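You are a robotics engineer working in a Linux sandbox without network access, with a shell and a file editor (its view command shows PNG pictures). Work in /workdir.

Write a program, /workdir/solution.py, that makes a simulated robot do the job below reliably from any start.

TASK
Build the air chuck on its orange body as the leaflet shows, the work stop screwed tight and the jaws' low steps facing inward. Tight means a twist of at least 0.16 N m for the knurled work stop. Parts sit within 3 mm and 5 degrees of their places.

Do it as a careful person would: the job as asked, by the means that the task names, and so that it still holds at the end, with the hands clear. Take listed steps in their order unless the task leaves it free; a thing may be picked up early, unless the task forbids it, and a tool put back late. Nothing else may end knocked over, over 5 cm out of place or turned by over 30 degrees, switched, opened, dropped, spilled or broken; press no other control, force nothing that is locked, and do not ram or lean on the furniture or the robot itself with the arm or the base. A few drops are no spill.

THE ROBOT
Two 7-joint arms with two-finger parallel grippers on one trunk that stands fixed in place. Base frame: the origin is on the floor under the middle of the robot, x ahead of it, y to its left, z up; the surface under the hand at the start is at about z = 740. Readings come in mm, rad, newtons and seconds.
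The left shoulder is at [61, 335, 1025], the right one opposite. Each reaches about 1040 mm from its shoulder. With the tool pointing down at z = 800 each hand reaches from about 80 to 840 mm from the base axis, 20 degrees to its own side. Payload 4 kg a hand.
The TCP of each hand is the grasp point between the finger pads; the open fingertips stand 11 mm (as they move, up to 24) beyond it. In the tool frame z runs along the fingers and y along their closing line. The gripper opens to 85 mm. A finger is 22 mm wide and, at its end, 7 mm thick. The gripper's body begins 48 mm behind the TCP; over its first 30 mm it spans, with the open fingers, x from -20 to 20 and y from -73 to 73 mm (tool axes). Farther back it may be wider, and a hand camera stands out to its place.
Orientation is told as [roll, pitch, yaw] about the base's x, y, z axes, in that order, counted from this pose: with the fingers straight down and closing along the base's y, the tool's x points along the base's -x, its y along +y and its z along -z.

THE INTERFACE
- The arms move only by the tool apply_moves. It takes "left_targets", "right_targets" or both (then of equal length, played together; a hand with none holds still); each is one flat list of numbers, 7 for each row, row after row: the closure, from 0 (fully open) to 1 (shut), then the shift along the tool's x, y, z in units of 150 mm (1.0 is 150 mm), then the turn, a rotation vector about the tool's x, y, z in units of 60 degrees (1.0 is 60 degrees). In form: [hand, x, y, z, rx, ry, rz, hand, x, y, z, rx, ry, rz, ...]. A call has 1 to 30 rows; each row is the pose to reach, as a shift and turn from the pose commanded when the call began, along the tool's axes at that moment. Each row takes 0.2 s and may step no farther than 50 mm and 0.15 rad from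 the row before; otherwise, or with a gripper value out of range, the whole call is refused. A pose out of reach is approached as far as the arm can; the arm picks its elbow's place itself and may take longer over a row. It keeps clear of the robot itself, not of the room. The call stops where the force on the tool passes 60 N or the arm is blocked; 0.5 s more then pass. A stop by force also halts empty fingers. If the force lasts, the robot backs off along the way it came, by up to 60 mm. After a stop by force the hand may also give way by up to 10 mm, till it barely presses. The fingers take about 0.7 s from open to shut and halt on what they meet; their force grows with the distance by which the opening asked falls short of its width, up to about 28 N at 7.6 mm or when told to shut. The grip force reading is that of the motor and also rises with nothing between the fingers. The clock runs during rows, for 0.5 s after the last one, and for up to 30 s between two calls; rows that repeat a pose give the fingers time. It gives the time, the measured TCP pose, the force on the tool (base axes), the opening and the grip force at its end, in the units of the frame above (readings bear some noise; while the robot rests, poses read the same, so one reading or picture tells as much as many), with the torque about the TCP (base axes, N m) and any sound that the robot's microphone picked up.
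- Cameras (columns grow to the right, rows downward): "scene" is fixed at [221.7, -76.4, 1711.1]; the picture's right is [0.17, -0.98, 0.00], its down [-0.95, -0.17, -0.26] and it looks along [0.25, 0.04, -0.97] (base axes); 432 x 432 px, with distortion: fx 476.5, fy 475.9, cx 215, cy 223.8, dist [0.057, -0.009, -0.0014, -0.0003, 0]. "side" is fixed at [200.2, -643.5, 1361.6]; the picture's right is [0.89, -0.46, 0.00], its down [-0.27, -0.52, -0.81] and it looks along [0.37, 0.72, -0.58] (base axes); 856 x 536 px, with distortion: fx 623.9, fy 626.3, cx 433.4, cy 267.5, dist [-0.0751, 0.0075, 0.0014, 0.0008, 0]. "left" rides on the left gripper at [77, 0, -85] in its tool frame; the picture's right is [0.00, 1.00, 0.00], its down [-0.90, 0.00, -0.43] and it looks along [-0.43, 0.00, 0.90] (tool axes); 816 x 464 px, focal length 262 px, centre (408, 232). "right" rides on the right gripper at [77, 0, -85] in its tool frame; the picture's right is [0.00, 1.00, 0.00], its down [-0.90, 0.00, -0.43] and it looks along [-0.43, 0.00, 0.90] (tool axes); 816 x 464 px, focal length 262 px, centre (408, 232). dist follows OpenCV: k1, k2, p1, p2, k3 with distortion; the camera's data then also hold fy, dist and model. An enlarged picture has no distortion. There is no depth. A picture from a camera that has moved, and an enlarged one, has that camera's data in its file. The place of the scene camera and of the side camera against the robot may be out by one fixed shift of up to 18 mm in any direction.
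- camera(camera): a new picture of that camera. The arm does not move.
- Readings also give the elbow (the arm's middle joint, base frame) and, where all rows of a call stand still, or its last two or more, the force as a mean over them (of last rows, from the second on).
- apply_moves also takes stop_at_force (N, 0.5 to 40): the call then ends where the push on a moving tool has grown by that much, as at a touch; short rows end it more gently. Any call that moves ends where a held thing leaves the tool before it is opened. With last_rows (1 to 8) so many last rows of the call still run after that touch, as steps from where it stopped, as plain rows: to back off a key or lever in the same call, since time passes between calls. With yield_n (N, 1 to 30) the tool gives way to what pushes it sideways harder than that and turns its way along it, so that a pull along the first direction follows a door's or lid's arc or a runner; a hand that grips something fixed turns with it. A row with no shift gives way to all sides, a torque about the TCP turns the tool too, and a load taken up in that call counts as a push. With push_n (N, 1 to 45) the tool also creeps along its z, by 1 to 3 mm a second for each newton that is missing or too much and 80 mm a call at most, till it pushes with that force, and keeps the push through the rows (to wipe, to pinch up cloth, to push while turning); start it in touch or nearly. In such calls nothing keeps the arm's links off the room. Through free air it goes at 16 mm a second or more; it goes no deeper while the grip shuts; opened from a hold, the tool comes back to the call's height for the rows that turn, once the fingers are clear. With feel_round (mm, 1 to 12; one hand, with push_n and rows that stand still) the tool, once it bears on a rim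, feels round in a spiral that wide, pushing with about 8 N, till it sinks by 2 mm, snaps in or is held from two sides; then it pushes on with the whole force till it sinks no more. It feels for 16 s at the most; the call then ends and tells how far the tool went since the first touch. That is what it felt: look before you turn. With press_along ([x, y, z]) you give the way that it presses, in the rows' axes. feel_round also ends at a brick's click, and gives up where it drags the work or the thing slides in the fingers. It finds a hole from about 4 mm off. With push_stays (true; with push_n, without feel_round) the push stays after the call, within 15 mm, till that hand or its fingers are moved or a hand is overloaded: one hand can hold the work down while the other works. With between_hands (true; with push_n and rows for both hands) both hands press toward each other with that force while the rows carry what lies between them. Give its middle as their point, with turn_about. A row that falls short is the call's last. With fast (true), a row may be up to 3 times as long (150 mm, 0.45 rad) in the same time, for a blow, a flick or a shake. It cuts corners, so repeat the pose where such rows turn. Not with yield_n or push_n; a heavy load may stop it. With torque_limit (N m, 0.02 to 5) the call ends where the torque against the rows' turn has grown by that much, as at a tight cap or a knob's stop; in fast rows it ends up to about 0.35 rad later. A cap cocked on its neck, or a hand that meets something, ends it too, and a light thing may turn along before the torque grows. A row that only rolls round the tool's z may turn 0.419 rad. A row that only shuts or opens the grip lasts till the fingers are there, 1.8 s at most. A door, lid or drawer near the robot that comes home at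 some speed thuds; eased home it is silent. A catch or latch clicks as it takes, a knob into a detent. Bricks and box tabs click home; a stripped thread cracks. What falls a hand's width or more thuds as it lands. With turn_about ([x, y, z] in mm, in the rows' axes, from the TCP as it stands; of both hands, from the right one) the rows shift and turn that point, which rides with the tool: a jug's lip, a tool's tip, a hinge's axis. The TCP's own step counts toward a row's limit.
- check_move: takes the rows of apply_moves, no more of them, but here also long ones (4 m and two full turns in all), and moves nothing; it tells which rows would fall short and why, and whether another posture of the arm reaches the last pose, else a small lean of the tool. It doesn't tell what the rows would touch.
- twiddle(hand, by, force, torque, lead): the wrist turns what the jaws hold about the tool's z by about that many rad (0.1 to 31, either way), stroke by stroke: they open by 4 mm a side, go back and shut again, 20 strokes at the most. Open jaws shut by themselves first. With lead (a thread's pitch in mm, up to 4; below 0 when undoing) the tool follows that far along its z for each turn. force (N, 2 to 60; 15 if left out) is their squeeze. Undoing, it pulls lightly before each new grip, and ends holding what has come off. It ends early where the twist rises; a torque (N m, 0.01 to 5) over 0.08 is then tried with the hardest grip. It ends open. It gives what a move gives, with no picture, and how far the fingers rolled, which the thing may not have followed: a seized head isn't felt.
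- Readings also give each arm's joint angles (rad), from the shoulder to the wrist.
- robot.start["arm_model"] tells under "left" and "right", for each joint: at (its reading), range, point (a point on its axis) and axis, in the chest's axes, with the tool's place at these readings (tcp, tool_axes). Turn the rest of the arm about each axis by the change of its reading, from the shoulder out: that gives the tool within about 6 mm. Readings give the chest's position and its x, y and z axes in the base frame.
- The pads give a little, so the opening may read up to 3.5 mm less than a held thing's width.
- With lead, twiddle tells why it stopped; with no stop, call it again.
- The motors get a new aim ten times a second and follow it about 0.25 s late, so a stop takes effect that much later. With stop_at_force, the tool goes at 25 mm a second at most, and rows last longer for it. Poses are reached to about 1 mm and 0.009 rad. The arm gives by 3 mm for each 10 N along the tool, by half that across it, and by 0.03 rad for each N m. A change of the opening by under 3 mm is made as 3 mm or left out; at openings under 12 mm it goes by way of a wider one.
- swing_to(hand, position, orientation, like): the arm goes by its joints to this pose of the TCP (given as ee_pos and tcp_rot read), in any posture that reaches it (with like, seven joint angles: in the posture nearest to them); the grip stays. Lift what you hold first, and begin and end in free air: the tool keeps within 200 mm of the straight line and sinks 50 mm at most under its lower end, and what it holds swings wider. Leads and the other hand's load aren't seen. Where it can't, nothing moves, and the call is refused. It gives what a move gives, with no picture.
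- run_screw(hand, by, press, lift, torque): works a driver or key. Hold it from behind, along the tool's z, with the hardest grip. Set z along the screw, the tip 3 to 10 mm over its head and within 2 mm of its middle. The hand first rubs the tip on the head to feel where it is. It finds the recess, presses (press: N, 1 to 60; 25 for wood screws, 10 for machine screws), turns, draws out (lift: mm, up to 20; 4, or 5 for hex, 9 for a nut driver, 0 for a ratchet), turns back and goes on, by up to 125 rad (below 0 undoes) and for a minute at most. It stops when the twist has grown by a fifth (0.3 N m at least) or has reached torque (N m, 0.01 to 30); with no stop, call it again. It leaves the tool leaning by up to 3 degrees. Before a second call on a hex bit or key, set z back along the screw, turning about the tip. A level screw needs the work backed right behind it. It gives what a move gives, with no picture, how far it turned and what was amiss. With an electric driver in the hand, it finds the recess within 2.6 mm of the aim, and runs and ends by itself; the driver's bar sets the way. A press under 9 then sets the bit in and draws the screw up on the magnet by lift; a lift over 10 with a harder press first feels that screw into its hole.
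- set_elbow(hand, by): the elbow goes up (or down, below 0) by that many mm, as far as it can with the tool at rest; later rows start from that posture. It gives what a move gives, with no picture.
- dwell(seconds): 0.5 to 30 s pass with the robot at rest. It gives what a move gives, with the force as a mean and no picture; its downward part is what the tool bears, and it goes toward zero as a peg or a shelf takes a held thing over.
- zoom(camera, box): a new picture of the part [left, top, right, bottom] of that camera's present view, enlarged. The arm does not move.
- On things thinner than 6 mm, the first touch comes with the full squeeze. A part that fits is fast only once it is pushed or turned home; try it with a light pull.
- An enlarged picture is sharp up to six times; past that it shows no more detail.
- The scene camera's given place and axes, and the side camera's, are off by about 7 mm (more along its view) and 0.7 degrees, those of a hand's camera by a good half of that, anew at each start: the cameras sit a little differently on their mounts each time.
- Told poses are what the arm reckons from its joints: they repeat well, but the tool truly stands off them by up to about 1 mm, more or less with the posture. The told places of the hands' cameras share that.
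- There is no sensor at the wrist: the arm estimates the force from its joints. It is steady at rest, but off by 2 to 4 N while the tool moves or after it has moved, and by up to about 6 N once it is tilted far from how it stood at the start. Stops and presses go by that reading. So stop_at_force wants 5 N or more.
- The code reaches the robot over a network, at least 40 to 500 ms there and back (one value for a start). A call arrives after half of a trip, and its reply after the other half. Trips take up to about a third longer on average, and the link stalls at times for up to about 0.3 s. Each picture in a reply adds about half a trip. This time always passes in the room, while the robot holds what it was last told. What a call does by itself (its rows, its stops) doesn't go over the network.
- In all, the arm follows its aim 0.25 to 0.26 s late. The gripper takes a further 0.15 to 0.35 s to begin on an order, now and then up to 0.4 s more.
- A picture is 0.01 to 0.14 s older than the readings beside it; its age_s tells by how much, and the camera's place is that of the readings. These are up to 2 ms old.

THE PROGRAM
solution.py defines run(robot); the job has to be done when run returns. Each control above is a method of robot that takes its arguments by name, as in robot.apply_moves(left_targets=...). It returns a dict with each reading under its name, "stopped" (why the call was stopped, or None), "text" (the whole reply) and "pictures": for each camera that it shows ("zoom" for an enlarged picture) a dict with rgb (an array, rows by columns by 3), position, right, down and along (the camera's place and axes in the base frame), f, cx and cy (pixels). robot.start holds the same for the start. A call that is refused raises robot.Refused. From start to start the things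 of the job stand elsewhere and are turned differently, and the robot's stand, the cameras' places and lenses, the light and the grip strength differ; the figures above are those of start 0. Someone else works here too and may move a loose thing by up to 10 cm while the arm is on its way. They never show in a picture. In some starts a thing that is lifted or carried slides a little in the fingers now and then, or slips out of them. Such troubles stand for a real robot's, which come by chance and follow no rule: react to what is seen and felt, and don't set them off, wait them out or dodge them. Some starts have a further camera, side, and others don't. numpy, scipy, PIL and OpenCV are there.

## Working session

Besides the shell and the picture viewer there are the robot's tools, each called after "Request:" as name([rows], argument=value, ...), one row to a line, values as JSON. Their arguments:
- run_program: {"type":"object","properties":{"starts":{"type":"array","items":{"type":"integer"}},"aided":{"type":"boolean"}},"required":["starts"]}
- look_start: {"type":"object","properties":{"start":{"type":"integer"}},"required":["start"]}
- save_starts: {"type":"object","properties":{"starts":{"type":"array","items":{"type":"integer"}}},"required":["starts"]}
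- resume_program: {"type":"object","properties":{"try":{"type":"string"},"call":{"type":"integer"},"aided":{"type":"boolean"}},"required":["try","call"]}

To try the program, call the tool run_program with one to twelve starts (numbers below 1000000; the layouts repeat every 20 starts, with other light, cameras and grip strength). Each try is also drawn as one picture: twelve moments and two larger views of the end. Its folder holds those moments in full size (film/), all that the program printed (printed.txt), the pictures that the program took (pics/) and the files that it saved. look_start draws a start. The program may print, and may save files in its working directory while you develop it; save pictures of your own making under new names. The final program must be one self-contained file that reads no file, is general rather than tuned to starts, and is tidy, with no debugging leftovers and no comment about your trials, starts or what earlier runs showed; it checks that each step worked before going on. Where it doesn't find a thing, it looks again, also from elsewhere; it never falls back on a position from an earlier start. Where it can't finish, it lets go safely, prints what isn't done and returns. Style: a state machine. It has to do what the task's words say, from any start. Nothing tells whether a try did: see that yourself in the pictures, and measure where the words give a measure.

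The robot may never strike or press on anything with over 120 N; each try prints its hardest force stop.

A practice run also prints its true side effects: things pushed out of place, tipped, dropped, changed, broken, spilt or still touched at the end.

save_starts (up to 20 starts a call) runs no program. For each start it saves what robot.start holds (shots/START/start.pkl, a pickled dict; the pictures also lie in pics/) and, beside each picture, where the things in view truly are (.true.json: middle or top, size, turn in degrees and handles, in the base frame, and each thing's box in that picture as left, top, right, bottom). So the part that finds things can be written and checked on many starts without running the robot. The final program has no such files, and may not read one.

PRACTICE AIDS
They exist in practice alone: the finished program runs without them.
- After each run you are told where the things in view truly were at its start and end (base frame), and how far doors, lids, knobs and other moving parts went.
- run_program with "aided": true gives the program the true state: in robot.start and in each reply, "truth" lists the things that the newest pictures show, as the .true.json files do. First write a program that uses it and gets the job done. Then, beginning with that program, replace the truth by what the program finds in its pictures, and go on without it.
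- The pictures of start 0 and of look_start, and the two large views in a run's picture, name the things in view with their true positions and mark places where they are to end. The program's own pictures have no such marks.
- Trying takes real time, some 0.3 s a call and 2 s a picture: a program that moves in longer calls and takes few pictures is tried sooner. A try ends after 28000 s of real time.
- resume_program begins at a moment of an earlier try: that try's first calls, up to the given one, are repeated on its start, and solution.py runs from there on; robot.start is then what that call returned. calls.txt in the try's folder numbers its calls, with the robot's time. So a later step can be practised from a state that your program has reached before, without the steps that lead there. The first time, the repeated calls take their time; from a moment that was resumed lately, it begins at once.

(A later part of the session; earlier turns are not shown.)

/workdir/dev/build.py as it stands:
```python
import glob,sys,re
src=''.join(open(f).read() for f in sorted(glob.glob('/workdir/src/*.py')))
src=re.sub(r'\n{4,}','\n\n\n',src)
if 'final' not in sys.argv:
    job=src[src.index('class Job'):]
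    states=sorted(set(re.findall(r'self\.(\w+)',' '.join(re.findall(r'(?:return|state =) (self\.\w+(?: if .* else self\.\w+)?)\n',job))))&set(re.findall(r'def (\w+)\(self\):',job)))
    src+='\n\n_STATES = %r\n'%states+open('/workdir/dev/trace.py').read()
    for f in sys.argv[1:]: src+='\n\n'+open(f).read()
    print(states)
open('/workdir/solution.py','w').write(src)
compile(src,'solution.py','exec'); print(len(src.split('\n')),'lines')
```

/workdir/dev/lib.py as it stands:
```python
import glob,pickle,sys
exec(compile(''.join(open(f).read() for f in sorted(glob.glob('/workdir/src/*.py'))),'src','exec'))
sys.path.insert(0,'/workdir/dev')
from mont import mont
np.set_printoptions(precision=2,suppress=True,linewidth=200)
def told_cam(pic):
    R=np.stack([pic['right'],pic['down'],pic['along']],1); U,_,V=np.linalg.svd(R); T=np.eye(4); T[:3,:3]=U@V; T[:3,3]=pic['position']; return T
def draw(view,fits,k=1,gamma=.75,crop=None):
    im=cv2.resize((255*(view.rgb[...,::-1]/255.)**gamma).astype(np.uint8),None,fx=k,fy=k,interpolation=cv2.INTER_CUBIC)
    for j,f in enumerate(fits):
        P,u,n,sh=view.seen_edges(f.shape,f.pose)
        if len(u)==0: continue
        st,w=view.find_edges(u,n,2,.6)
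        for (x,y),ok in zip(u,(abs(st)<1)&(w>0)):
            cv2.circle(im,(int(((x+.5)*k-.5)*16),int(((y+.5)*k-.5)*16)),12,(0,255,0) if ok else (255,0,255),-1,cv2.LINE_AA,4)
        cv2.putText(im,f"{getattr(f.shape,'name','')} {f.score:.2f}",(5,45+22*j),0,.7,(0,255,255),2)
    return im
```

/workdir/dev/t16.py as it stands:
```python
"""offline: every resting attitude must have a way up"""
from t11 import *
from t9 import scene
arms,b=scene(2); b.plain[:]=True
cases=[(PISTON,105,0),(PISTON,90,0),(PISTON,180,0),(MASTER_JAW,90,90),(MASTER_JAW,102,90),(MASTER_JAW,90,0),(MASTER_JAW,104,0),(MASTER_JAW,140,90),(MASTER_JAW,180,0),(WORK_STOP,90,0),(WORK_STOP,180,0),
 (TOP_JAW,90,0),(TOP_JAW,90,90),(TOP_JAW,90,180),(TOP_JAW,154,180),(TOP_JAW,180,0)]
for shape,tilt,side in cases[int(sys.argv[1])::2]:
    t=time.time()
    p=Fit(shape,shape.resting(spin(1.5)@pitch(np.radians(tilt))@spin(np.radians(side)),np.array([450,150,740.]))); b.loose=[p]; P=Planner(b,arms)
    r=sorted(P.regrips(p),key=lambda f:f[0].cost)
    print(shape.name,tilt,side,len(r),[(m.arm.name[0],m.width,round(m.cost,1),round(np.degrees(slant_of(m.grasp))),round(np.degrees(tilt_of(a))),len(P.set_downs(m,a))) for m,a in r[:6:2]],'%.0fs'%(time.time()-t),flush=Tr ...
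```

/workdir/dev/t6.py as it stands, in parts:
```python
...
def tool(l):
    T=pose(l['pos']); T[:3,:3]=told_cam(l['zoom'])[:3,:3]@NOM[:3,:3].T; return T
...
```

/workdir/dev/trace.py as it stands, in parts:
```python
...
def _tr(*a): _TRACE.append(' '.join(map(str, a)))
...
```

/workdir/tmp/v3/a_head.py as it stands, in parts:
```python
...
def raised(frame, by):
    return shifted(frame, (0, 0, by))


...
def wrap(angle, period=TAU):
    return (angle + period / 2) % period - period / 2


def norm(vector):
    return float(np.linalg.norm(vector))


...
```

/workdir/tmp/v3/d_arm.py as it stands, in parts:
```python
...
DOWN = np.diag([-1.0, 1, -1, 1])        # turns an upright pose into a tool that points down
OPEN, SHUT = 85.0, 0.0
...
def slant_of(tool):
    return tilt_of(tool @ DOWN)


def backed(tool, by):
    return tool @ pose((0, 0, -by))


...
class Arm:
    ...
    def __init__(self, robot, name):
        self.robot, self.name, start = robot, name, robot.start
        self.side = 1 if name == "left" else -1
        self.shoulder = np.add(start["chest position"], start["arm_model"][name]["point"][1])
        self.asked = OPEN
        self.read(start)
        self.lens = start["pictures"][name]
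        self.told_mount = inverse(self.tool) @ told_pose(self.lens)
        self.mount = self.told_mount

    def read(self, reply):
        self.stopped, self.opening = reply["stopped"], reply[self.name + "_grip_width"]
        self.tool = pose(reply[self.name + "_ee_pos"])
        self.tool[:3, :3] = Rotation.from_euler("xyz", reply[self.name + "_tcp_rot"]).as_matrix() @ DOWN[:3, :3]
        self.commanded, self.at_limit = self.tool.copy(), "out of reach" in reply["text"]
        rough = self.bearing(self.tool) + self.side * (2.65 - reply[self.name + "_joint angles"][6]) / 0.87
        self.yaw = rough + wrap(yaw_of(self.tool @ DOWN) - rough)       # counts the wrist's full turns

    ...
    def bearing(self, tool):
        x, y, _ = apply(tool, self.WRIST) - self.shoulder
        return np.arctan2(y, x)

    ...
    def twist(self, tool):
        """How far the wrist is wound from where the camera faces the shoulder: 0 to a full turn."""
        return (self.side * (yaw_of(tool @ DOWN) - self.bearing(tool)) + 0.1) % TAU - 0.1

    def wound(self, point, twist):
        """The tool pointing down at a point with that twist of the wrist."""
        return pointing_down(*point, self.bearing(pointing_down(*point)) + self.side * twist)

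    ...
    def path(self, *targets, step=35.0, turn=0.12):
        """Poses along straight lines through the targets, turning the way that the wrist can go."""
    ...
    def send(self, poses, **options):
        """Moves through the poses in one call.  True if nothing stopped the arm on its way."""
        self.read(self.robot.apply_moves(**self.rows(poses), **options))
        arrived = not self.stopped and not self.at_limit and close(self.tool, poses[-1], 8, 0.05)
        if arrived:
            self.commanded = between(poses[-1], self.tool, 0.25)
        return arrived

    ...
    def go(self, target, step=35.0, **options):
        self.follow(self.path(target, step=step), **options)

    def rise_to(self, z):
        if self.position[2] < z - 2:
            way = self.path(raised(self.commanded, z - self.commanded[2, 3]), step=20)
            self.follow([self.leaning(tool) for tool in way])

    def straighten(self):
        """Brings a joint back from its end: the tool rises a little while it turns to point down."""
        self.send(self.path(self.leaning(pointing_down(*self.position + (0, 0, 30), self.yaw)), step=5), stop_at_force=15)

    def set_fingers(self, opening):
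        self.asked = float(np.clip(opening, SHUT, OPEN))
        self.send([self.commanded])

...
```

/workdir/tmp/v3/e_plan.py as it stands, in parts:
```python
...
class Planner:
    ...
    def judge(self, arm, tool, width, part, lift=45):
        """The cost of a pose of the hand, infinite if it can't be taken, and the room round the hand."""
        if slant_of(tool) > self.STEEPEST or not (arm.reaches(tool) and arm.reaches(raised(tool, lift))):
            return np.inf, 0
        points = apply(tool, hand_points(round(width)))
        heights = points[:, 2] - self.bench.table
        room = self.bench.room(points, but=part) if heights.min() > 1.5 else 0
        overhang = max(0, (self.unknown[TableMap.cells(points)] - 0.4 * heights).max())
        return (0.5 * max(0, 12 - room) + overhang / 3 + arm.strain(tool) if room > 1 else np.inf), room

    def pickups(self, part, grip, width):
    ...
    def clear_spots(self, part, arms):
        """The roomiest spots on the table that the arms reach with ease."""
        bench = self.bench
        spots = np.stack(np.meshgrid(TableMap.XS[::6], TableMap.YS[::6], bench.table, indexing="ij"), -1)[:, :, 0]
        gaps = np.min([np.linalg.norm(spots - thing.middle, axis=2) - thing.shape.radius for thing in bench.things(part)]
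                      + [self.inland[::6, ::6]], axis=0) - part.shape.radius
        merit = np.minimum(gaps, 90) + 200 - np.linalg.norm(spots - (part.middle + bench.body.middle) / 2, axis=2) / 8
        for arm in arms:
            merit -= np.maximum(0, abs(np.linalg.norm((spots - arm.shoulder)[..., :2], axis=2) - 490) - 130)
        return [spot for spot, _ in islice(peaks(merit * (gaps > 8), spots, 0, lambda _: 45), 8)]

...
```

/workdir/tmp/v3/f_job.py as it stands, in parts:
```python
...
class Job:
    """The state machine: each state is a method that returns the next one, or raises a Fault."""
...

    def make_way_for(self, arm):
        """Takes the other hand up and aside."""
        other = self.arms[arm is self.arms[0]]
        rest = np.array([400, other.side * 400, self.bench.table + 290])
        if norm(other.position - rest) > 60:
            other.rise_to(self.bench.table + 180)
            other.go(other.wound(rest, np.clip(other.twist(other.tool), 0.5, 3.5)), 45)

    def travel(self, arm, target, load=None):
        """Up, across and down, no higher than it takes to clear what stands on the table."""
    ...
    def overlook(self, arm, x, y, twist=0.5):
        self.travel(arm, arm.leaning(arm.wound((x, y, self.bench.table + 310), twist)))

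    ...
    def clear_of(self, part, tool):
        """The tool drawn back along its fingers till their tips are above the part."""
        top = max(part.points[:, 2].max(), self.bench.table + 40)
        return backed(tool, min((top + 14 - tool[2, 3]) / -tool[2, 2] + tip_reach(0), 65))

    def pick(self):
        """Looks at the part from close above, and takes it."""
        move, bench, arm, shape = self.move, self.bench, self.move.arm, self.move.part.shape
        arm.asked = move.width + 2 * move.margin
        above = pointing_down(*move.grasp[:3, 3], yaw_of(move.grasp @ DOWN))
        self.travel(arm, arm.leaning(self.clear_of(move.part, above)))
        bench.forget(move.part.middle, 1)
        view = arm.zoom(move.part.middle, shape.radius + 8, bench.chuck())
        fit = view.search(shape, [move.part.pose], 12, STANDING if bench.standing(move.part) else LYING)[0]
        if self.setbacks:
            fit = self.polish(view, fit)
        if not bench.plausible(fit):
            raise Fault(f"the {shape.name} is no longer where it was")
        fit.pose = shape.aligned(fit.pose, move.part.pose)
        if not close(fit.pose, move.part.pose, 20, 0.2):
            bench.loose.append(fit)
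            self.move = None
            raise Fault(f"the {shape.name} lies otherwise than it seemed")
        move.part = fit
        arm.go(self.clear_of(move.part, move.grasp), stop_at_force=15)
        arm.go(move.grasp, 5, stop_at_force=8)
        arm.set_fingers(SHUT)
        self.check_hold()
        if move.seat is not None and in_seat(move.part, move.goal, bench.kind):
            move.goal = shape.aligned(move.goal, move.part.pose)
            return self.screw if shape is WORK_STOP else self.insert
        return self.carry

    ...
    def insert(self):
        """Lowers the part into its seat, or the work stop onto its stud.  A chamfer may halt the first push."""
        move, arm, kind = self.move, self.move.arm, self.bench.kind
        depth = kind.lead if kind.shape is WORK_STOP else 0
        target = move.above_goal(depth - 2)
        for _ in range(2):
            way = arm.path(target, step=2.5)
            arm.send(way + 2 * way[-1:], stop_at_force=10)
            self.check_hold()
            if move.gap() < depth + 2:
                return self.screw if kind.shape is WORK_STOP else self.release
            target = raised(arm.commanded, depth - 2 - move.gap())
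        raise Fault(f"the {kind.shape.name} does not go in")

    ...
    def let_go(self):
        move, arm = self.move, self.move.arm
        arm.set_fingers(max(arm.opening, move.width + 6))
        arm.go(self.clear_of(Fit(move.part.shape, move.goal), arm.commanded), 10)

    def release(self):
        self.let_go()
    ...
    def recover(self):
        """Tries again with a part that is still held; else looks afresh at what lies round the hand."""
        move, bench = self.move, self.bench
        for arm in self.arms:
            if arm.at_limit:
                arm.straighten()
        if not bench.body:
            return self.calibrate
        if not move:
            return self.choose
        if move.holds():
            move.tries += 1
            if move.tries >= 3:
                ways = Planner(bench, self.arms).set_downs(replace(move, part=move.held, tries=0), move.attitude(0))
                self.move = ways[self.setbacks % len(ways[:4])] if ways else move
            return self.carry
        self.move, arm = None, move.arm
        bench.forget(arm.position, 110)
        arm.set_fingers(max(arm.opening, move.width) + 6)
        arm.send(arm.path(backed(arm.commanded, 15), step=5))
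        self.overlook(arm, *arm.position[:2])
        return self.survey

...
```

```bash
cd /workdir && python3 - <<'E'
def sub(f,a,b):
    s=open(f).read(); assert s.count(a)==1,(f,a,s.count(a)); open(f,'w').write(s.replace(a,b))
# 1. slanted retreats
sub('src/e_plan.py','''        room = self.bench.room(points, but=part) if heights.min() > 1.5 else 0
        overhang =''','''        room = self.bench.room(points, but=part) if heights.min() > 1.5 else 0
        if room > 1 and slant_of(tool) > 0.1:       # a slanted hand comes and goes along its fingers
            room = min(room, *[self.bench.room(points - by * tool[:3, 2], but=part) for by in (20, 42, 65)])
        overhang =''')
sub('src/f_job.py','''        arm.go(self.clear_of(move.part, move.grasp), stop_at_force=15)
''','''        self.travel(arm, self.clear_of(move.part, move.grasp))
''')
sub('src/f_job.py','''arm.commanded), 10)

    def release''','''arm.commanded), 10, stop_at_force=15)

    def release''')
sub('src/f_job.py','''arm.send(arm.path(backed(arm.commanded, 15), step=5))''','''arm.send(arm.path(backed(arm.commanded, 15), step=5), stop_at_force=15)''')
# 2. flipped wrist
sub('src/d_arm.py','''        self.asked = OPEN
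        self.read(start)
''','''        self.posture = start[name + "_joint angles"]
        self.asked = OPEN
        self.read(start)
''')
sub('src/d_arm.py','''        rough = self.bearing(self.tool) + self.side * (2.65 - reply[self.name + "_joint angles"][6]) / 0.87
''','''        *_, bend, roll = reply[self.name + "_joint angles"]
        self.flipped = bend < 0                 # a wrist that is bent backward soon meets its stops
        rough = self.bearing(self.tool) + self.side * (2.65 - roll) / 0.87
''')
sub('src/d_arm.py','''    def set_fingers(self, opening):''','''    def swing(self, target):
        """Goes by the joints to a pose, in the posture that the arm began in."""
        angles = Rotation.from_matrix((target @ DOWN)[:3, :3]).as_euler("xyz")
        self.read(self.robot.swing_to(hand=self.name, position=target[:3, 3].tolist(), orientation=angles.tolist(),
                                      like=list(self.posture)))

    def set_fingers(self, opening):''')
sub('src/f_job.py','''    def make_way_for(self, arm):
        """Takes the other hand up and aside."""
        other = self.arms[arm is self.arms[0]]
        rest = np.array([400, other.side * 400, self.bench.table + 290])
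        if norm(other.position - rest) > 60:
            other.rise_to(self.bench.table + 180)
            other.go(other.wound(rest, np.clip(other.twist(other.tool), 0.5, 3.5)), 45)
''','''    def rest_of(self, arm):
        return np.array([400, arm.side * 400, self.bench.table + 290])

    def make_way_for(self, arm):
        """Takes the other hand up and aside."""
        other = self.arms[arm is self.arms[0]]
        if norm(other.position - self.rest_of(other)) > 60:
            other.rise_to(self.bench.table + 180)
            other.go(other.wound(self.rest_of(other), np.clip(other.twist(other.tool), 0.5, 3.5)), 45)

    def unflip(self, arm):
        """Brings an empty hand's wrist back to its usual bend, high above the table."""
        arm.straighten()
        arm.rise_to(self.bench.table + 290)
        if arm.flipped:
            arm.swing(arm.wound(self.rest_of(arm), 0.5))
''')
sub('src/f_job.py','''        bench = self.bench
        if len(self.body_seen_by) < len(self.arms):
''','''        bench = self.bench
        for arm in self.arms:
            if arm.flipped:
                self.unflip(arm)
        if len(self.body_seen_by) < len(self.arms):
''')
# 3. firmer second push
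sub('src/f_job.py','''        for _ in range(2):
            way = arm.path(target, step=2.5)
            arm.send(way + 2 * way[-1:], stop_at_force=10)
''','''        for force in (10, 16):
            way = arm.path(target, step=2.5)
            arm.send(way + 2 * way[-1:], stop_at_force=force)
''')
E
python3 dev/build.py && (python3 dev/t16.py 0 > tmp/a0.txt & python3 dev/t16.py 1 > tmp/a1.txt; wait; cat tmp/a0.txt tmp/a1.txt)
```

```text
['aim', 'calibrate', 'carry', 'check', 'choose', 'find_body', 'finish', 'give_up', 'insert', 'inspect', 'level', 'pick', 'recover', 'release', 'screw', 'set_down', 'survey']
1613 lines
piston 105 0 206 [('l', 19.98, np.float64(15.6), 53, 0, 88), ('l', 19.98, np.float64(106.0), 7, 90, 128), ('l', 19.98, np.float64(106.1), 15, 90, 128)] 6s
piston 180 0 402 [('r', 31.16, np.float64(112.5), 53, 90, 101), ('l', 31.16, np.float64(112.5), 52, 90, 112), ('r', 31.16, np.float64(112.6), 52, 90, 105)] 18s
master jaw 102 90 74 [('l', 31.18, np.float64(104.8), 12, 90, 128), ('r', 31.18, np.float64(104.9), 12, 90, 128), ('l', 31.18, np.float64(105.0), 5, 90, 128)] 2s
master jaw 104 0 83 [('l', 14, np.float64(14.0), 52, 0, 88), ('l', 20, np.float64(103.4), 14, 90, 128), ('l', 20, np.float64(103.5), 7, 90, 128)] 3s
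master jaw 180 0 124 [('l', 20, np.float64(109.2), 38, 90, 92), ('l', 20, np.float64(109.3), 45, 90, 104), ('l', 20, np.float64(109.5), 52, 90, 111)] 5s
work stop 180 0 334 [('r', 32, np.float64(123.0), 53, 90, 99), ('r', 32, np.float64(123.1), 52, 90, 99), ('l', 32, np.float64(123.3), 52, 90, 103)] 3s
top jaw 90 90 61 [('l', 40, np.float64(10.9), 38, 0, 97), ('l', 40, np.float64(10.9), 45, 0, 94), ('l', 40, np.float64(103.7), 0, 90, 127)] 3s
top jaw 154 180 173 [('l', 18, np.float64(106.2), 12, 90, 98), ('l', 18, np.float64(106.2), 19, 90, 93), ('l', 18, np.float64(106.2), 27, 90, 114)] 5s
piston 90 0 238 [('l', 19.98, np.float64(12.2), 38, 0, 99), ('l', 19.98, np.float64(12.3), 45, 0, 96), ('l', 19.98, np.float64(12.7), 52, 0, 111)] 6s
master jaw 90 90 95 [('l', 31.18, np.float64(14.5), 52, 0, 103), ('l', 31.18, np.float64(15.8), 45, 0, 105), ('l', 24, np.float64(16.7), 38, 0, 96)] 4s
master jaw 90 0 99 [('l', 14, np.float64(11.7), 52, 0, 109), ('l', 14, np.float64(12.3), 38, 0, 89), ('l', 20, np.float64(12.9), 52, 0, 103)] 5s
master jaw 140 90 112 [('l', 31.18, np.float64(107.6), 50, 90, 128), ('l', 31.18, np.float64(107.7), 42, 90, 128), ('l', 31.18, np.float64(107.8), 35, 90, 128)] 8s
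work stop 90 0 92 [('l', 32, np.float64(18.7), 38, 0, 100), ('l', 32, np.float64(22.6), 45, 0, 97), ('l', 32, np.float64(107.4), 0, 90, 127)] 3s
top jaw 90 0 120 [('l', 18, np.float64(9.0), 38, 0, 100), ('l', 18, np.float64(9.1), 45, 0, 103), ('l', 18, np.float64(9.4), 52, 0, 108)] 3s
top jaw 90 180 134 [('l', 18, np.float64(9.0), 38, 0, 100), ('l', 18, np.float64(9.1), 45, 0, 103), ('l', 18, np.float64(9.4), 52, 0, 108)] 4s
top jaw 180 0 181 [('l', 18, np.float64(108.0), 38, 90, 98), ('l', 18, np.float64(108.1), 45, 90, 104), ('l', 18, np.float64(108.3), 52, 90, 114)] 5ssrc:591: RuntimeWarning: overflow encountered in multiply
src:591: RuntimeWarning: overflow encountered in multiply
```

```bash
cd /workdir && cat > dev/flip.py <<'E'
# ---- development hook: flips the wrist after the first and the fourth part
_FLIPS = []
_check = Job.check
def check(self):
    arm = self.move.arm
    r = _check(self)
    if len(self.bench.seated) in (1, 4) and len(self.bench.seated) not in _FLIPS:
        _FLIPS.append(len(self.bench.seated))
        arm.rise_to(self.bench.table + 280)
        keep = arm.posture
        q = list(keep); q[4] = 2.6 * arm.side; q[5] = -1.2; q[6] = 0.0
        arm.posture = q
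        try: arm.swing(arm.wound(arm.position, 3.0))
        except self.robot.Refused as e: _tr('!! flip refused', e)
        arm.posture = keep
        _tr('!! flipped', arm.flipped)
        arm.go(raised(arm.commanded, -130))
    return r
Job.check = check
E
python3 dev/build.py dev/flip.py; python3 dev/t9.py 0 3 7 17 18 | cut -c1-260
```

```text
['aim', 'calibrate', 'carry', 'check', 'choose', 'find_body', 'finish', 'give_up', 'insert', 'inspect', 'level', 'pick', 'recover', 'release', 'screw', 'set_down', 'survey']
1634 lines
0 [532.  29.] rP c4.8 m6.0 | rM c5.2 m6.0 | rM c5.3 m6.0 | rM c5.8 m6.0 | lC c6.0 m6.0 | lW c5.1 m6.0 | rT c2.5 m6.0 | rT c3.0 m6.0 | rT c3.3 m6.0 2s
3 [542.  29.] lP c4.6 m6.0 | lM c5.4 m6.0 | rM c5.5 m6.0 | rM c6.1 m6.0 | lC c6.0 m6.0 | lW c5.1 m6.0 | lT c2.3 m6.0 | rT c2.5 m6.0 | lT c2.5 m6.0 2s
7 [534.  26.] lP c5.2 m6.0 | rM c5.3 m6.0 | rM c5.7 m6.0 | rM c5.9 m6.0 | lC c5.7 m6.0 | lW c5.4 m6.0 | lT c2.4 m6.0 | lT c2.7 m6.0 | rT c3.2 m6.0 1s
17 [535.  31.] lP c5.2 m6.0 | lM c5.2 m6.0 | rM c5.5 m6.0 | rM c5.9 m6.0 | lC c5.7 m6.0 | lW c4.8 m6.0 | rT c2.3 m6.0 | rT c2.5 m6.0 | lT c2.7 m6.0 2s
18 [536. -74.] lP c5.1 m6.0 | rM c5.1 m6.0 | rM c5.4 m6.0 | rM c5.5 m6.0 | lC c5.8 m6.0 | rW c5.3 m6.0 | lT c2.4 m6.0 | rT c3.1 m6.0 | rT c3.5 m6.0 2s
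```

Request:
run_program(starts=[17,18], aided=true)

```text
start 17: the program ran to its end; ended at 724 s after 278 calls; force stops 0; side effects: none; picture: runs/015_start17/film.png
truly, at the start (base frame, mm): chuck piston middle [414.0, 261.0, 759.0], turned -48.0 degrees; chuck cover middle [565.0, 195.0, 752.0], turned -7.0 degrees; master jaw middle [443.0, -84.0, 759.0], turned 28.0 degrees; stepped top jaw middle [554.0, -109.0, 760.0], turned 0.0 degrees; master jaw middle [502.0, -217.0, 759.0], turned -139.0 degrees; stepped top jaw middle [432.0, -190.0, 760.0], turned 170.0 degrees; master jaw middle [650.0, -118.0, 759.0], turned -153.0 degrees; stepped top jaw middle [387.0, 5.0, 760.0], turned 169.0 degrees; knurled work stop middle [398.0, 115.0, 747.0], turned -119.0 degrees; blue plug middle [491.0, -508.0, 748.0], turned 0.0 degrees; green plug middle [443.0, -508.0, 748.0], turned 0.0 degrees; soft jaw pack middle [415.0, 472.0, 750.0], turned -4.0 degrees; air chuck leaflet middle [787.0, 109.0, 873.0], turned -89.0 degrees; orange plug middle [395.0, -508.0, 748.0], turned 0.0 degrees
truly, at the end (base frame, mm): chuck piston middle [535.0, 30.0, 788.0], turned -82.0 degrees; chuck cover middle [535.0, 30.0, 798.0], turned 30.0 degrees; master jaw middle [516.0, -3.0, 789.0], turned 60.0 degrees; stepped top jaw middle [577.0, 30.0, 820.0], turned 0.0 degrees; master jaw middle [516.0, 63.0, 789.0], turned 120.0 degrees; stepped top jaw middle [515.0, -6.0, 820.0], turned -120.0 degrees; master jaw middle [573.0, 30.0, 789.0], turned 180.0 degrees; stepped top jaw middle [514.0, 66.0, 820.0], turned 120.0 degrees; knurled work stop middle [535.0, 30.0, 817.0], turned 111.0 degrees; soft jaw pack middle [415.0, 472.0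, 750.0], turned -4.0 degrees; orange plug middle [395.0, -508.0, 748.0], turned 0.0 degrees; green plug middle [443.0, -508.0, 748.0], turned 0.0 degrees; blue plug middle [491.0, -508.0, 748.0], turned 0.0 degrees; brown sample mailer right inner wall middle [400.0, 571.0, 741.0], turned to 0.0 degrees (shut 90.0, open 0.0); brown sample mailer right wall top middle [400.0, 604.0, 741.0], turned to 0.0 degrees (shut 90.0, open 0.0); brown sample mailer right outer wall middle [400.0, 638.0, 741.0], turned to -0.0 degrees (shut 90.0, open 0.0)
truly, parts that move: brown sample mailer right inner wall turns from 90 (shut) to 0 (open) degrees: 0 at the start, 0 to 0 on the way, 0 at the end; brown sample mailer right wall top turns from 90 (shut) to 0 (open) degrees: 0 at the start, 0 to 0 on the way, 0 at the end; brown sample mailer right outer wall turns from 90 (shut) to 0 (open) degrees: -0 at the start, -0 to -0 on the way, -0 at the end; brown sample mailer right front ear turns from 90 (shut) to 0 (open) degrees: -0 at the start, -0 to -0 on the way, -0 at the end; brown sample mailer right back ear turns from 90 (shut) to 0 (open) degrees: 0 at the start, 0 to 0 on the way, 0 at the end
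Setback in carry: the left arm stopped short: stopped in row 4 (left hand): the held thing left the tool; the commanded pose is now the measured one
Setback in carry: the right arm stopped short: stopped in row 3 (right hand): the held thing left the tool; the commanded pose is now the measured one
The chuck is built: all parts are in their places and the work stop is tight.

start 18: the program ran to its end; ended at 595 s after 238 calls; force stops 0; side effects: none; picture: runs/015_start18/film.png
truly, at the start (base frame, mm): chuck piston middle [329.0, 30.0, 759.0], turned -105.0 degrees; chuck cover middle [581.0, 115.0, 752.0], turned 114.0 degrees; master jaw middle [657.0, -146.0, 759.0], turned 166.0 degrees; stepped top jaw middle [435.0, -182.0, 760.0], turned 174.0 degrees; master jaw middle [359.0, -33.0, 759.0], turned 164.0 degrees; stepped top jaw middle [491.0, -337.0, 760.0], turned -115.0 degrees; master jaw middle [516.0, -235.0, 759.0], turned 116.0 degrees; stepped top jaw middle [581.0, -354.0, 760.0], turned -103.0 degrees; knurled work stop middle [365.0, 170.0, 747.0], turned -27.0 degrees; soft jaw pack middle [415.0, 372.0, 750.0], turned -4.0 degrees
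truly, at the end (base frame, mm): chuck piston middle [535.0, -70.0, 788.0], turned -134.0 degrees; chuck cover middle [535.0, -70.0, 798.0], turned 150.0 degrees; master jaw middle [573.0, -70.0, 789.0], turned 180.0 degrees; stepped top jaw middle [515.0, -106.0, 820.0], turned -120.0 degrees; master jaw middle [516.0, -37.0, 789.0], turned 120.0 degrees; stepped top jaw middle [515.0, -34.0, 820.0], turned 120.0 degrees; master jaw middle [516.0, -103.0, 789.0], turned 60.0 degrees; stepped top jaw middle [576.0, -69.0, 820.0], turned 0.0 degrees; knurled work stop middle [535.0, -70.0, 817.0], turned 174.0 degrees; soft jaw pack middle [415.0, 372.0, 750.0], turned -4.0 degrees; brown sample mailer right inner wall middle [400.0, 471.0, 741.0], turned to 0.0 degrees (shut 90.0, open 0.0); brown sample mailer right wall top middle [400.0, 504.0, 741.0], turned to 0.0 degrees (shut 90.0, open 0.0); brown sample mailer right outer wall middle [400.0, 538.0, 741.0], turned to -0.0 degrees (shut 90.0, open 0.0); brown sample mailer right back ear middle [485.0, 547.0, 741.0], turned to 0.0 degrees (shut 90.0, open 0.0); brown sample mailer right front ear middle [314.0, 547.0, 741.0], turned to -0.0 degrees (shut 90.0, open 0.0); orange plug middle [395.0, -607.0, 748.0], turned 0.0 degrees
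truly, parts that move: brown sample mailer right inner wall turns from 90 (shut) to 0 (open) degrees: 0 at the start, 0 to 0 on the way, 0 at the end; brown sample mailer right wall top turns from 90 (shut) to 0 (open) degrees: 0 at the start, 0 to 0 on the way, 0 at the end; brown sample mailer right outer wall turns from 90 (shut) to 0 (open) degrees: -0 at the start, -0 to -0 on the way, -0 at the end; brown sample mailer right back ear turns from 90 (shut) to 0 (open) degrees: 0 at the start, 0 to 0 on the way, 0 at the end; brown sample mailer right front ear turns from 90 (shut) to 0 (open) degrees: -0 at the start, -0 to -0 on the way, -0 at the end; brown sample mailer right lid wing turns from 90 (shut) to 0 (open) degrees: 0 at the start, 0 to 0 on the way, 0 at the end
Setback in insert: the master jaw does not go in
The chuck is built: all parts are in their places and the work stop is tight.
```

```bash
cd /workdir && python3 dev/s.py 015; for r in runs/015*; do grep -n -A7 "!! flip" $r/trace.txt | cut -c1-200; done; grep -n -B14 -A14 "does not go in" runs/015_start18/trace.txt | cut -c1-260
```

```text
015_start17 OK cpu 109 gaps -0.6..0.3 miss 0.7 []
  !! Setback in carry: the left arm stopped short: stopped in row 4 (left hand): the held thing left the tool; the commanded pose is now the measured on [left piston 0]
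  !! flipped False [left piston 0]
  !! Setback in carry: the right arm stopped short: stopped in row 3 (right hand): the held thing left the tool; the commanded pose is now the measured  [right master jaw 2]
    pick right master jaw None cost 4.1 margin 2.9 w 31 slants 38 52
  !! flipped False [right master jaw 0]
    tw ['fingers rolled: 13.788', 'strokes: 5']
    tw ['fingers rolled: 13.09', 'strokes: 5']
    tw ['fingers rolled: 6.789', 'strokes: 5', 'stopped: the twist at the wrist rose to the torque asked for']
    pick right top jaw 2 cost 2.4 margin 6.0 w 18 slants 1 0
    pick right top jaw 0 cost 2.4 margin 6.0 w 18 slants 1 0
015_start18 OK cpu 56 gaps -0.7..4.0 miss 0.9 []
  !! flipped False [right piston 0]
  !! Setback in insert: the master jaw does not go in [right master jaw 1]
    right master jaw 1 hold True shift [0.01 0.03 3.75] turn [-0.08 0.18 0.11]
  !! flipped False [right master jaw 2]
    tw ['fingers rolled: 15.01', 'strokes: 6']
    tw ['fingers rolled: 17.977', 'strokes: 6']
    tw ['fingers rolled: 0.367', 'strokes: 2', 'stopped: the twist at the wrist rose to the torque asked for']
116:!! flipped False
117-   l t120.5 [535.2  30.4 889. ] yaw2.430 lean [2. 2.] w 26.4 0.1 F [-1.6, 0.0, 0.9] q567 [0.01 1.11 0.15] 
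118-== choose  cpu 24
119-== pick ('left', 'master jaw', 1, 'cost 5.2 margin 6.0 w 14 slants 0 0') cpu 24
120-   l t125.1 [445.5 -85.  821.8] yaw0.496 lean [-0.  0.] w 26.4 0.0 F [0.5, 2.3, 0.1] q567 [0.43 1.02 1.52] 
121-   l t126.3 [445.1 -84.9 818.1] yaw0.496 lean [-0.  0.] w 26.4 0.0 F [0.6, 2.3, -0.2] q567 [0.43 1.01 1.52] 
122-      #25 master jaw 0.96 ev450 [443.06 -83.47 759.03] yaw 28.2 tilt 0.2
123-      #25 master jaw 0.95 ev448 [443.07 -83.47 759.02] yaw 28.3 tilt 0.2
--
272:!! flipped False
273-   r t323.4 [515.6  63.8 889.1] yaw-2.283 lean [-3. -1.] w 20.4 0.1 F [-2.7, 0.6, 0.2] q567 [0.03 1.21 0.13] 
274-== choose  cpu 76
275-== pick ('left', 'cover', 0, 'cost 5.8 margin 6.0 w 34 slants 0 0') cpu 76
276-   r t324.8 [515.3  63.6 919.6] yaw-2.283 lean [-3. -1.] w 20.4 0.1 F [-1.8, -1.8, -0.8] q567 [0.03 1.28 0.13] 
277-   r t328.0 [ 400.1 -400.4 1028. ] yaw-3.190 lean [5. 5.] w 20.4 0.1 F [-0.9, -1.5, -0.8] q567 [-0.04  1.24  0.21] 
278-   l t331.9 [567.  193.9 833.3] yaw3.534 lean [1. 4.] w 46.4 0.1 F [-0.4, 0.9, -1.2] q567 [-0.12  0.91 -0.56] 
279-   l t333.4 [567.5 194.  818. ] yaw3.541 lean [1. 3.] w 46.4 0.1 F [0.7, 1.7, 0.7] q567 [-0.13  0.87 -0.56] 
92:!! flipped False
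93-   r t89.4 [534.9 -69.9 890.1] yaw-2.492 lean [ 2. -3.] w 26.5 0.0 F [-1.6, -0.3, 1.9] q567 [0.02 1.06 0.14] 
94-== choose  cpu 18
95-== pick ('right', 'master jaw', 0, 'cost 5.2 margin 6.0 w 14 slants 0 0') cpu 18
96-   r t94.4 [ 658.2 -147.   821.9] yaw-0.244 lean [-4.  6.] w 26.5 0.0 F [-2.0, -1.0, 0.9] q567 [0.5  1.2  2.32] 
97-   r t95.7 [ 658.5 -146.8  818.9] yaw-0.244 lean [-4.  6.] w 26.5 0.0 F [-1.8, -1.7, 2.4] q567 [0.5  1.19 2.32] 
98-      #23 master jaw 0.94 ev437 [ 657.33 -146.52  759.1 ] yaw 166.8 tilt 0.1
99-   r t97.3 [ 657.2 -146.9  818.5] yaw-0.235 lean [-0. -2.] w 26.5 0.0 F [-2.0, -0.5, 2.8] q567 [0.5  1.17 2.32] 
--
194:!! flipped False
195-   r t206.4 [ 517.1 -103.3  889.6] yaw-2.533 lean [2. 4.] w 20.5 0.1 F [-0.2, 0.0, 2.0] q567 [-0.1   1.01  0.24] 
196-== choose  cpu 23
197-== pick ('left', 'cover', 0, 'cost 5.6 margin 6.0 w 34 slants 0 0') cpu 23
198-   r t208.0 [ 516.7 -103.4  920.6] yaw-2.533 lean [2. 1.] w 20.5 0.2 F [-0.5, 0.7, 1.1] q567 [-0.11  1.09  0.25] 
199-   r t210.7 [ 398.9 -399.5 1030.9] yaw-3.183 lean [ 2. -2.] w 20.5 0.1 F [-2.2, 0.5, 1.5] q567 [-0.05  1.24  0.23] 
200-   l t214.1 [582.5 114.3 837. ] yaw2.524 lean [-1. -2.] w 46.4 0.2 F [-0.7, -0.1, -0.8] q567 [-0.06  0.99  0.27] 
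201-   l t215.9 [582.3 115.4 818.8] yaw2.524 lean [-1. -2.] w 46.4 0.1 F [0.1, -0.2, 0.1] q567 [-0.06  0.95  0.27] 
130-== carry  cpu 19
131-   r t135.8 [359.2 -33.  835.6] yaw-3.423 lean [-1. -5.] w 14.0 25.5 F [-0.5, 1.4, -1.0] q567 [-0.23  0.72 -0.84] 
132-   r t138.2 [515.3 -37.2 872.5] yaw-4.180 lean [-4. -3.] w 14.0 25.4 F [-1.6, -2.2, 1.2] q567 [-0.37  1.07 -1.32] 
133-   r t140.3 [515.3 -37.  845.3] yaw-4.180 lean [-4. -3.] w 14.0 25.7 F [-1.4, -2.1, 0.2] q567 [-0.39  1.01 -1.31] 
134-== aim  cpu 19
135-      #28 master jaw 0.87 ev293 [515.31 -37.03 821.02] yaw 121.1 tilt 0.1
136-      hold True shift [-0.31  0.01  0.24] turn [ 0.06 -0.44 -0.68]
137-      #29 orange body 0.95 ev1418 [535.1  -69.69 778.69] yaw 0.4 tilt 0.1 d [-0.02  0.32 -0.43] [0.02 0.03 0.01]
138-   r t142.3 [516.2 -36.7 843. ] yaw-4.189 lean [-4. -2.] w 14.0 26.0 F [-1.2, -0.5, 1.1] q567 [-0.39  1.01 -1.31] 
139-   r t144.0 [516.4 -36.7 832.6] yaw-4.189 lean [-4. -2.] w 14.0 25.9 F [-0.9, -0.5, 0.1] q567 [-0.4   0.98 -1.31] 
140-== insert  cpu 19
141-   r t146.7 [515.9 -36.9 817.4] yaw-4.195 lean [-8. -4.] w 14.0 25.7 F [-1.5, -1.0, 2.2] q567 [-0.41  0.95 -1.31] ["stopped in row 10 (right hand): the force on the tool changed by as much as was asked; the commanded pose now lies on the row's line, as far
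142-   r t148.3 [516.1 -37.  817.3] yaw-4.194 lean [-3. -1.] w 14.0 26.1 F [-4.3, -2.8, 12.2] q567 [-0.41  0.95 -1.31] 
143-      gap 4.00 miss [ 0.1  -0.16]
144:!! Setback in insert: the master jaw does not go in
145-== recover  cpu 19
146-== carry  cpu 19
147-   r t150.2 [516.1 -36.9 871.3] yaw-4.196 lean [-8. -4.] w 14.0 25.5 F [-1.4, 0.1, 0.5] q567 [-0.37  1.07 -1.34] 
148-   r t151.4 [516.  -37.  871.2] yaw-4.196 lean [-8. -4.] w 14.0 26.2 F [-1.5, -0.1, 0.4] q567 [-0.37  1.07 -1.34] 
149-   r t153.6 [516.3 -36.3 844.3] yaw-4.196 lean [-8. -4.] w 14.0 25.9 F [-2.5, -1.6, 1.6] q567 [-0.39  1.01 -1.33] 
150-== aim  cpu 19
151-      #30 master jaw 0.85 ev293 [516.32 -36.42 816.27] yaw 120.1 tilt 0.4
152-      hold True shift [0.01 0.03 3.75] turn [-0.08  0.18  0.11]
153-      #31 orange body 0.94 ev1396 [535.2  -69.61 778.77] yaw 0.4 tilt 0.1 d [ 0.09  0.4  -0.35] [ 0.02  0.03 -0.  ]
154-   r t155.6 [515.5 -36.5 841.3] yaw-4.196 lean [-8. -4.] w 14.0 26.1 F [-2.1, -1.3, 1.0] q567 [-0.39  1.   -1.33] 
155-   r t157.1 [516.1 -37.5 835.6] yaw-4.187 lean [-8. -5.] w 14.0 25.8 F [-1.6, 0.3, -0.5] q567 [-0.39  0.99 -1.32] 
156-== insert  cpu 20
157-   r t159.9 [516.5 -36.7 817.1] yaw-4.187 lean [-4. -3.] w 14.0 26.0 F [-1.6, -0.9, 5.6] q567 [-0.4   0.95 -1.31] 
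158-      gap -0.03 miss [ 0.03 -0.48]
```

View /workdir/runs/015_start18/film.png

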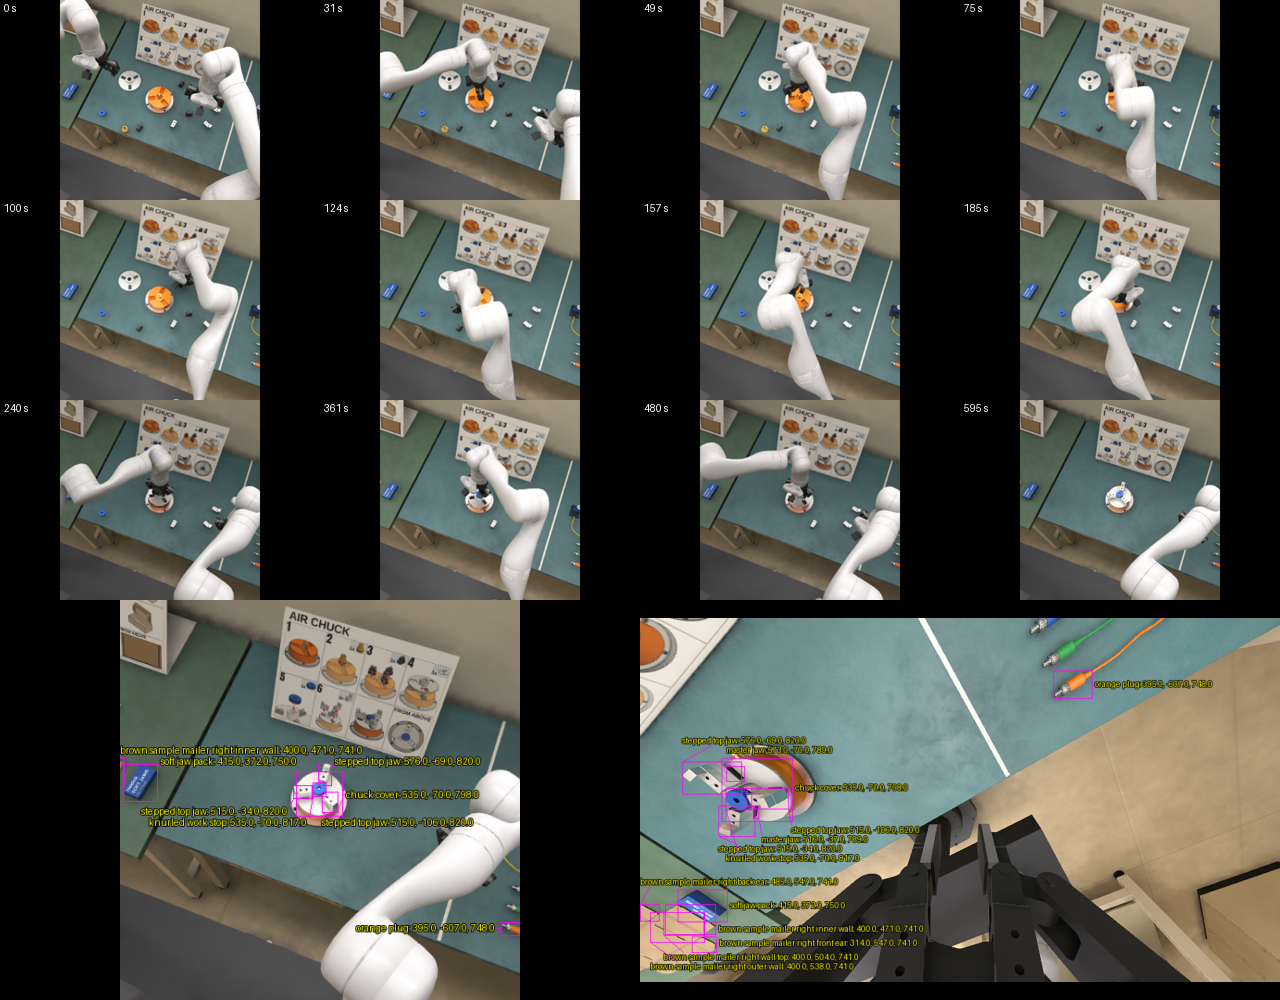

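```bash
cd /workdir && cat > dev/flip.py <<'E'
# ---- development hook: flips each wrist and lets the job bring it back
def survey(self):
    for arm in self.arms:
        for spot, twist in (((450, arm.side * 200), 0.5), ((450, -arm.side * 50), 2.5), ((350, arm.side * 130), 4.5)):
            self.overlook(arm, *spot, twist)
            q = list(self.robot.dwell(seconds=0.5)[arm.name + '_joint angles'])
            keep = arm.posture
            q[4] = wrap(q[4] + np.pi); q[5] = -q[5]; q[6] = wrap(q[6] + np.pi)
            arm.posture = q
            try: arm.swing(arm.tool.copy())
            except self.robot.Refused as e: _tr('!! flip refused', e)
            arm.posture = keep
            _tr('!! flipped', arm.flipped, q)
            if arm.flipped:
                arm.go(raised(arm.commanded, -130))
                self.unflip(arm)
                _tr('!! after', arm.flipped)
    return None
Job.survey = survey
E
python3 dev/build.py dev/flip.py
```

```text
['aim', 'calibrate', 'carry', 'check', 'choose', 'find_body', 'finish', 'give_up', 'insert', 'inspect', 'level', 'pick', 'recover', 'release', 'screw', 'set_down', 'survey']
1634 lines
```

Request:
run_program(starts=[17], aided=true)

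```text
start 17: the program ran to its end; ended at 225 s after 51 calls; force stops 0; side effects: none; picture: runs/016_start17/film.png
truly, at the start (base frame, mm): chuck piston middle [414.0, 261.0, 759.0], turned -48.0 degrees; chuck cover middle [565.0, 195.0, 752.0], turned -7.0 degrees; master jaw middle [443.0, -84.0, 759.0], turned 28.0 degrees; stepped top jaw middle [554.0, -109.0, 760.0], turned 0.0 degrees; master jaw middle [502.0, -217.0, 759.0], turned -139.0 degrees; stepped top jaw middle [432.0, -190.0, 760.0], turned 170.0 degrees; master jaw middle [650.0, -118.0, 759.0], turned -153.0 degrees; stepped top jaw middle [387.0, 5.0, 760.0], turned 169.0 degrees; knurled work stop middle [398.0, 115.0, 747.0], turned -119.0 degrees; blue plug middle [491.0, -508.0, 748.0], turned 0.0 degrees; green plug middle [443.0, -508.0, 748.0], turned 0.0 degrees; soft jaw pack middle [415.0, 472.0, 750.0], turned -4.0 degrees; air chuck leaflet middle [787.0, 109.0, 873.0], turned -89.0 degrees; orange plug middle [395.0, -508.0, 748.0], turned 0.0 degrees
truly, at the end (base frame, mm): chuck piston middle [414.0, 261.0, 759.0], turned -48.0 degrees; chuck cover middle [565.0, 195.0, 752.0], turned -7.0 degrees; master jaw middle [443.0, -84.0, 759.0], turned 28.0 degrees; stepped top jaw middle [554.0, -109.0, 760.0], turned 0.0 degrees; master jaw middle [502.0, -217.0, 759.0], turned -139.0 degrees; stepped top jaw middle [432.0, -190.0, 760.0], turned 170.0 degrees; master jaw middle [650.0, -118.0, 759.0], turned -153.0 degrees; stepped top jaw middle [387.0, 5.0, 760.0], turned 169.0 degrees; knurled work stop middle [398.0, 115.0, 747.0], turned -119.0 degrees; soft jaw pack middle [415.0, 472.0, 750.0], turned -4.0 degrees; orange plug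 middle [395.0, -508.0, 748.0], turned 0.0 degrees; green plug middle [443.0, -508.0, 748.0], turned 0.0 degrees; blue plug middle [491.0, -508.0, 748.0], turned 0.0 degrees; brown sample mailer right inner wall middle [400.0, 571.0, 741.0], turned to 0.0 degrees (shut 90.0, open 0.0); brown sample mailer right wall top middle [400.0, 604.0, 741.0], turned to 0.0 degrees (shut 90.0, open 0.0); brown sample mailer right outer wall middle [400.0, 638.0, 741.0], turned to -0.0 degrees (shut 90.0, open 0.0)
truly, parts that move: brown sample mailer right inner wall turns from 90 (shut) to 0 (open) degrees: 0 at the start, 0 to 0 on the way, 0 at the end; brown sample mailer right wall top turns from 90 (shut) to 0 (open) degrees: 0 at the start, 0 to 0 on the way, 0 at the end; brown sample mailer right outer wall turns from 90 (shut) to 0 (open) degrees: -0 at the start, -0 to -0 on the way, -0 at the end; brown sample mailer right back ear turns from 90 (shut) to 0 (open) degrees: 0 at the start, 0 to 0 on the way, 0 at the end; brown sample mailer right front ear turns from 90 (shut) to 0 (open) degrees: -0 at the start, -0 to -0 on the way, -0 at the end; brown sample mailer right lid wing turns from 90 (shut) to 0 (open) degrees: 0 at the start, 0 to 0 on the way, 0 at the end
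```

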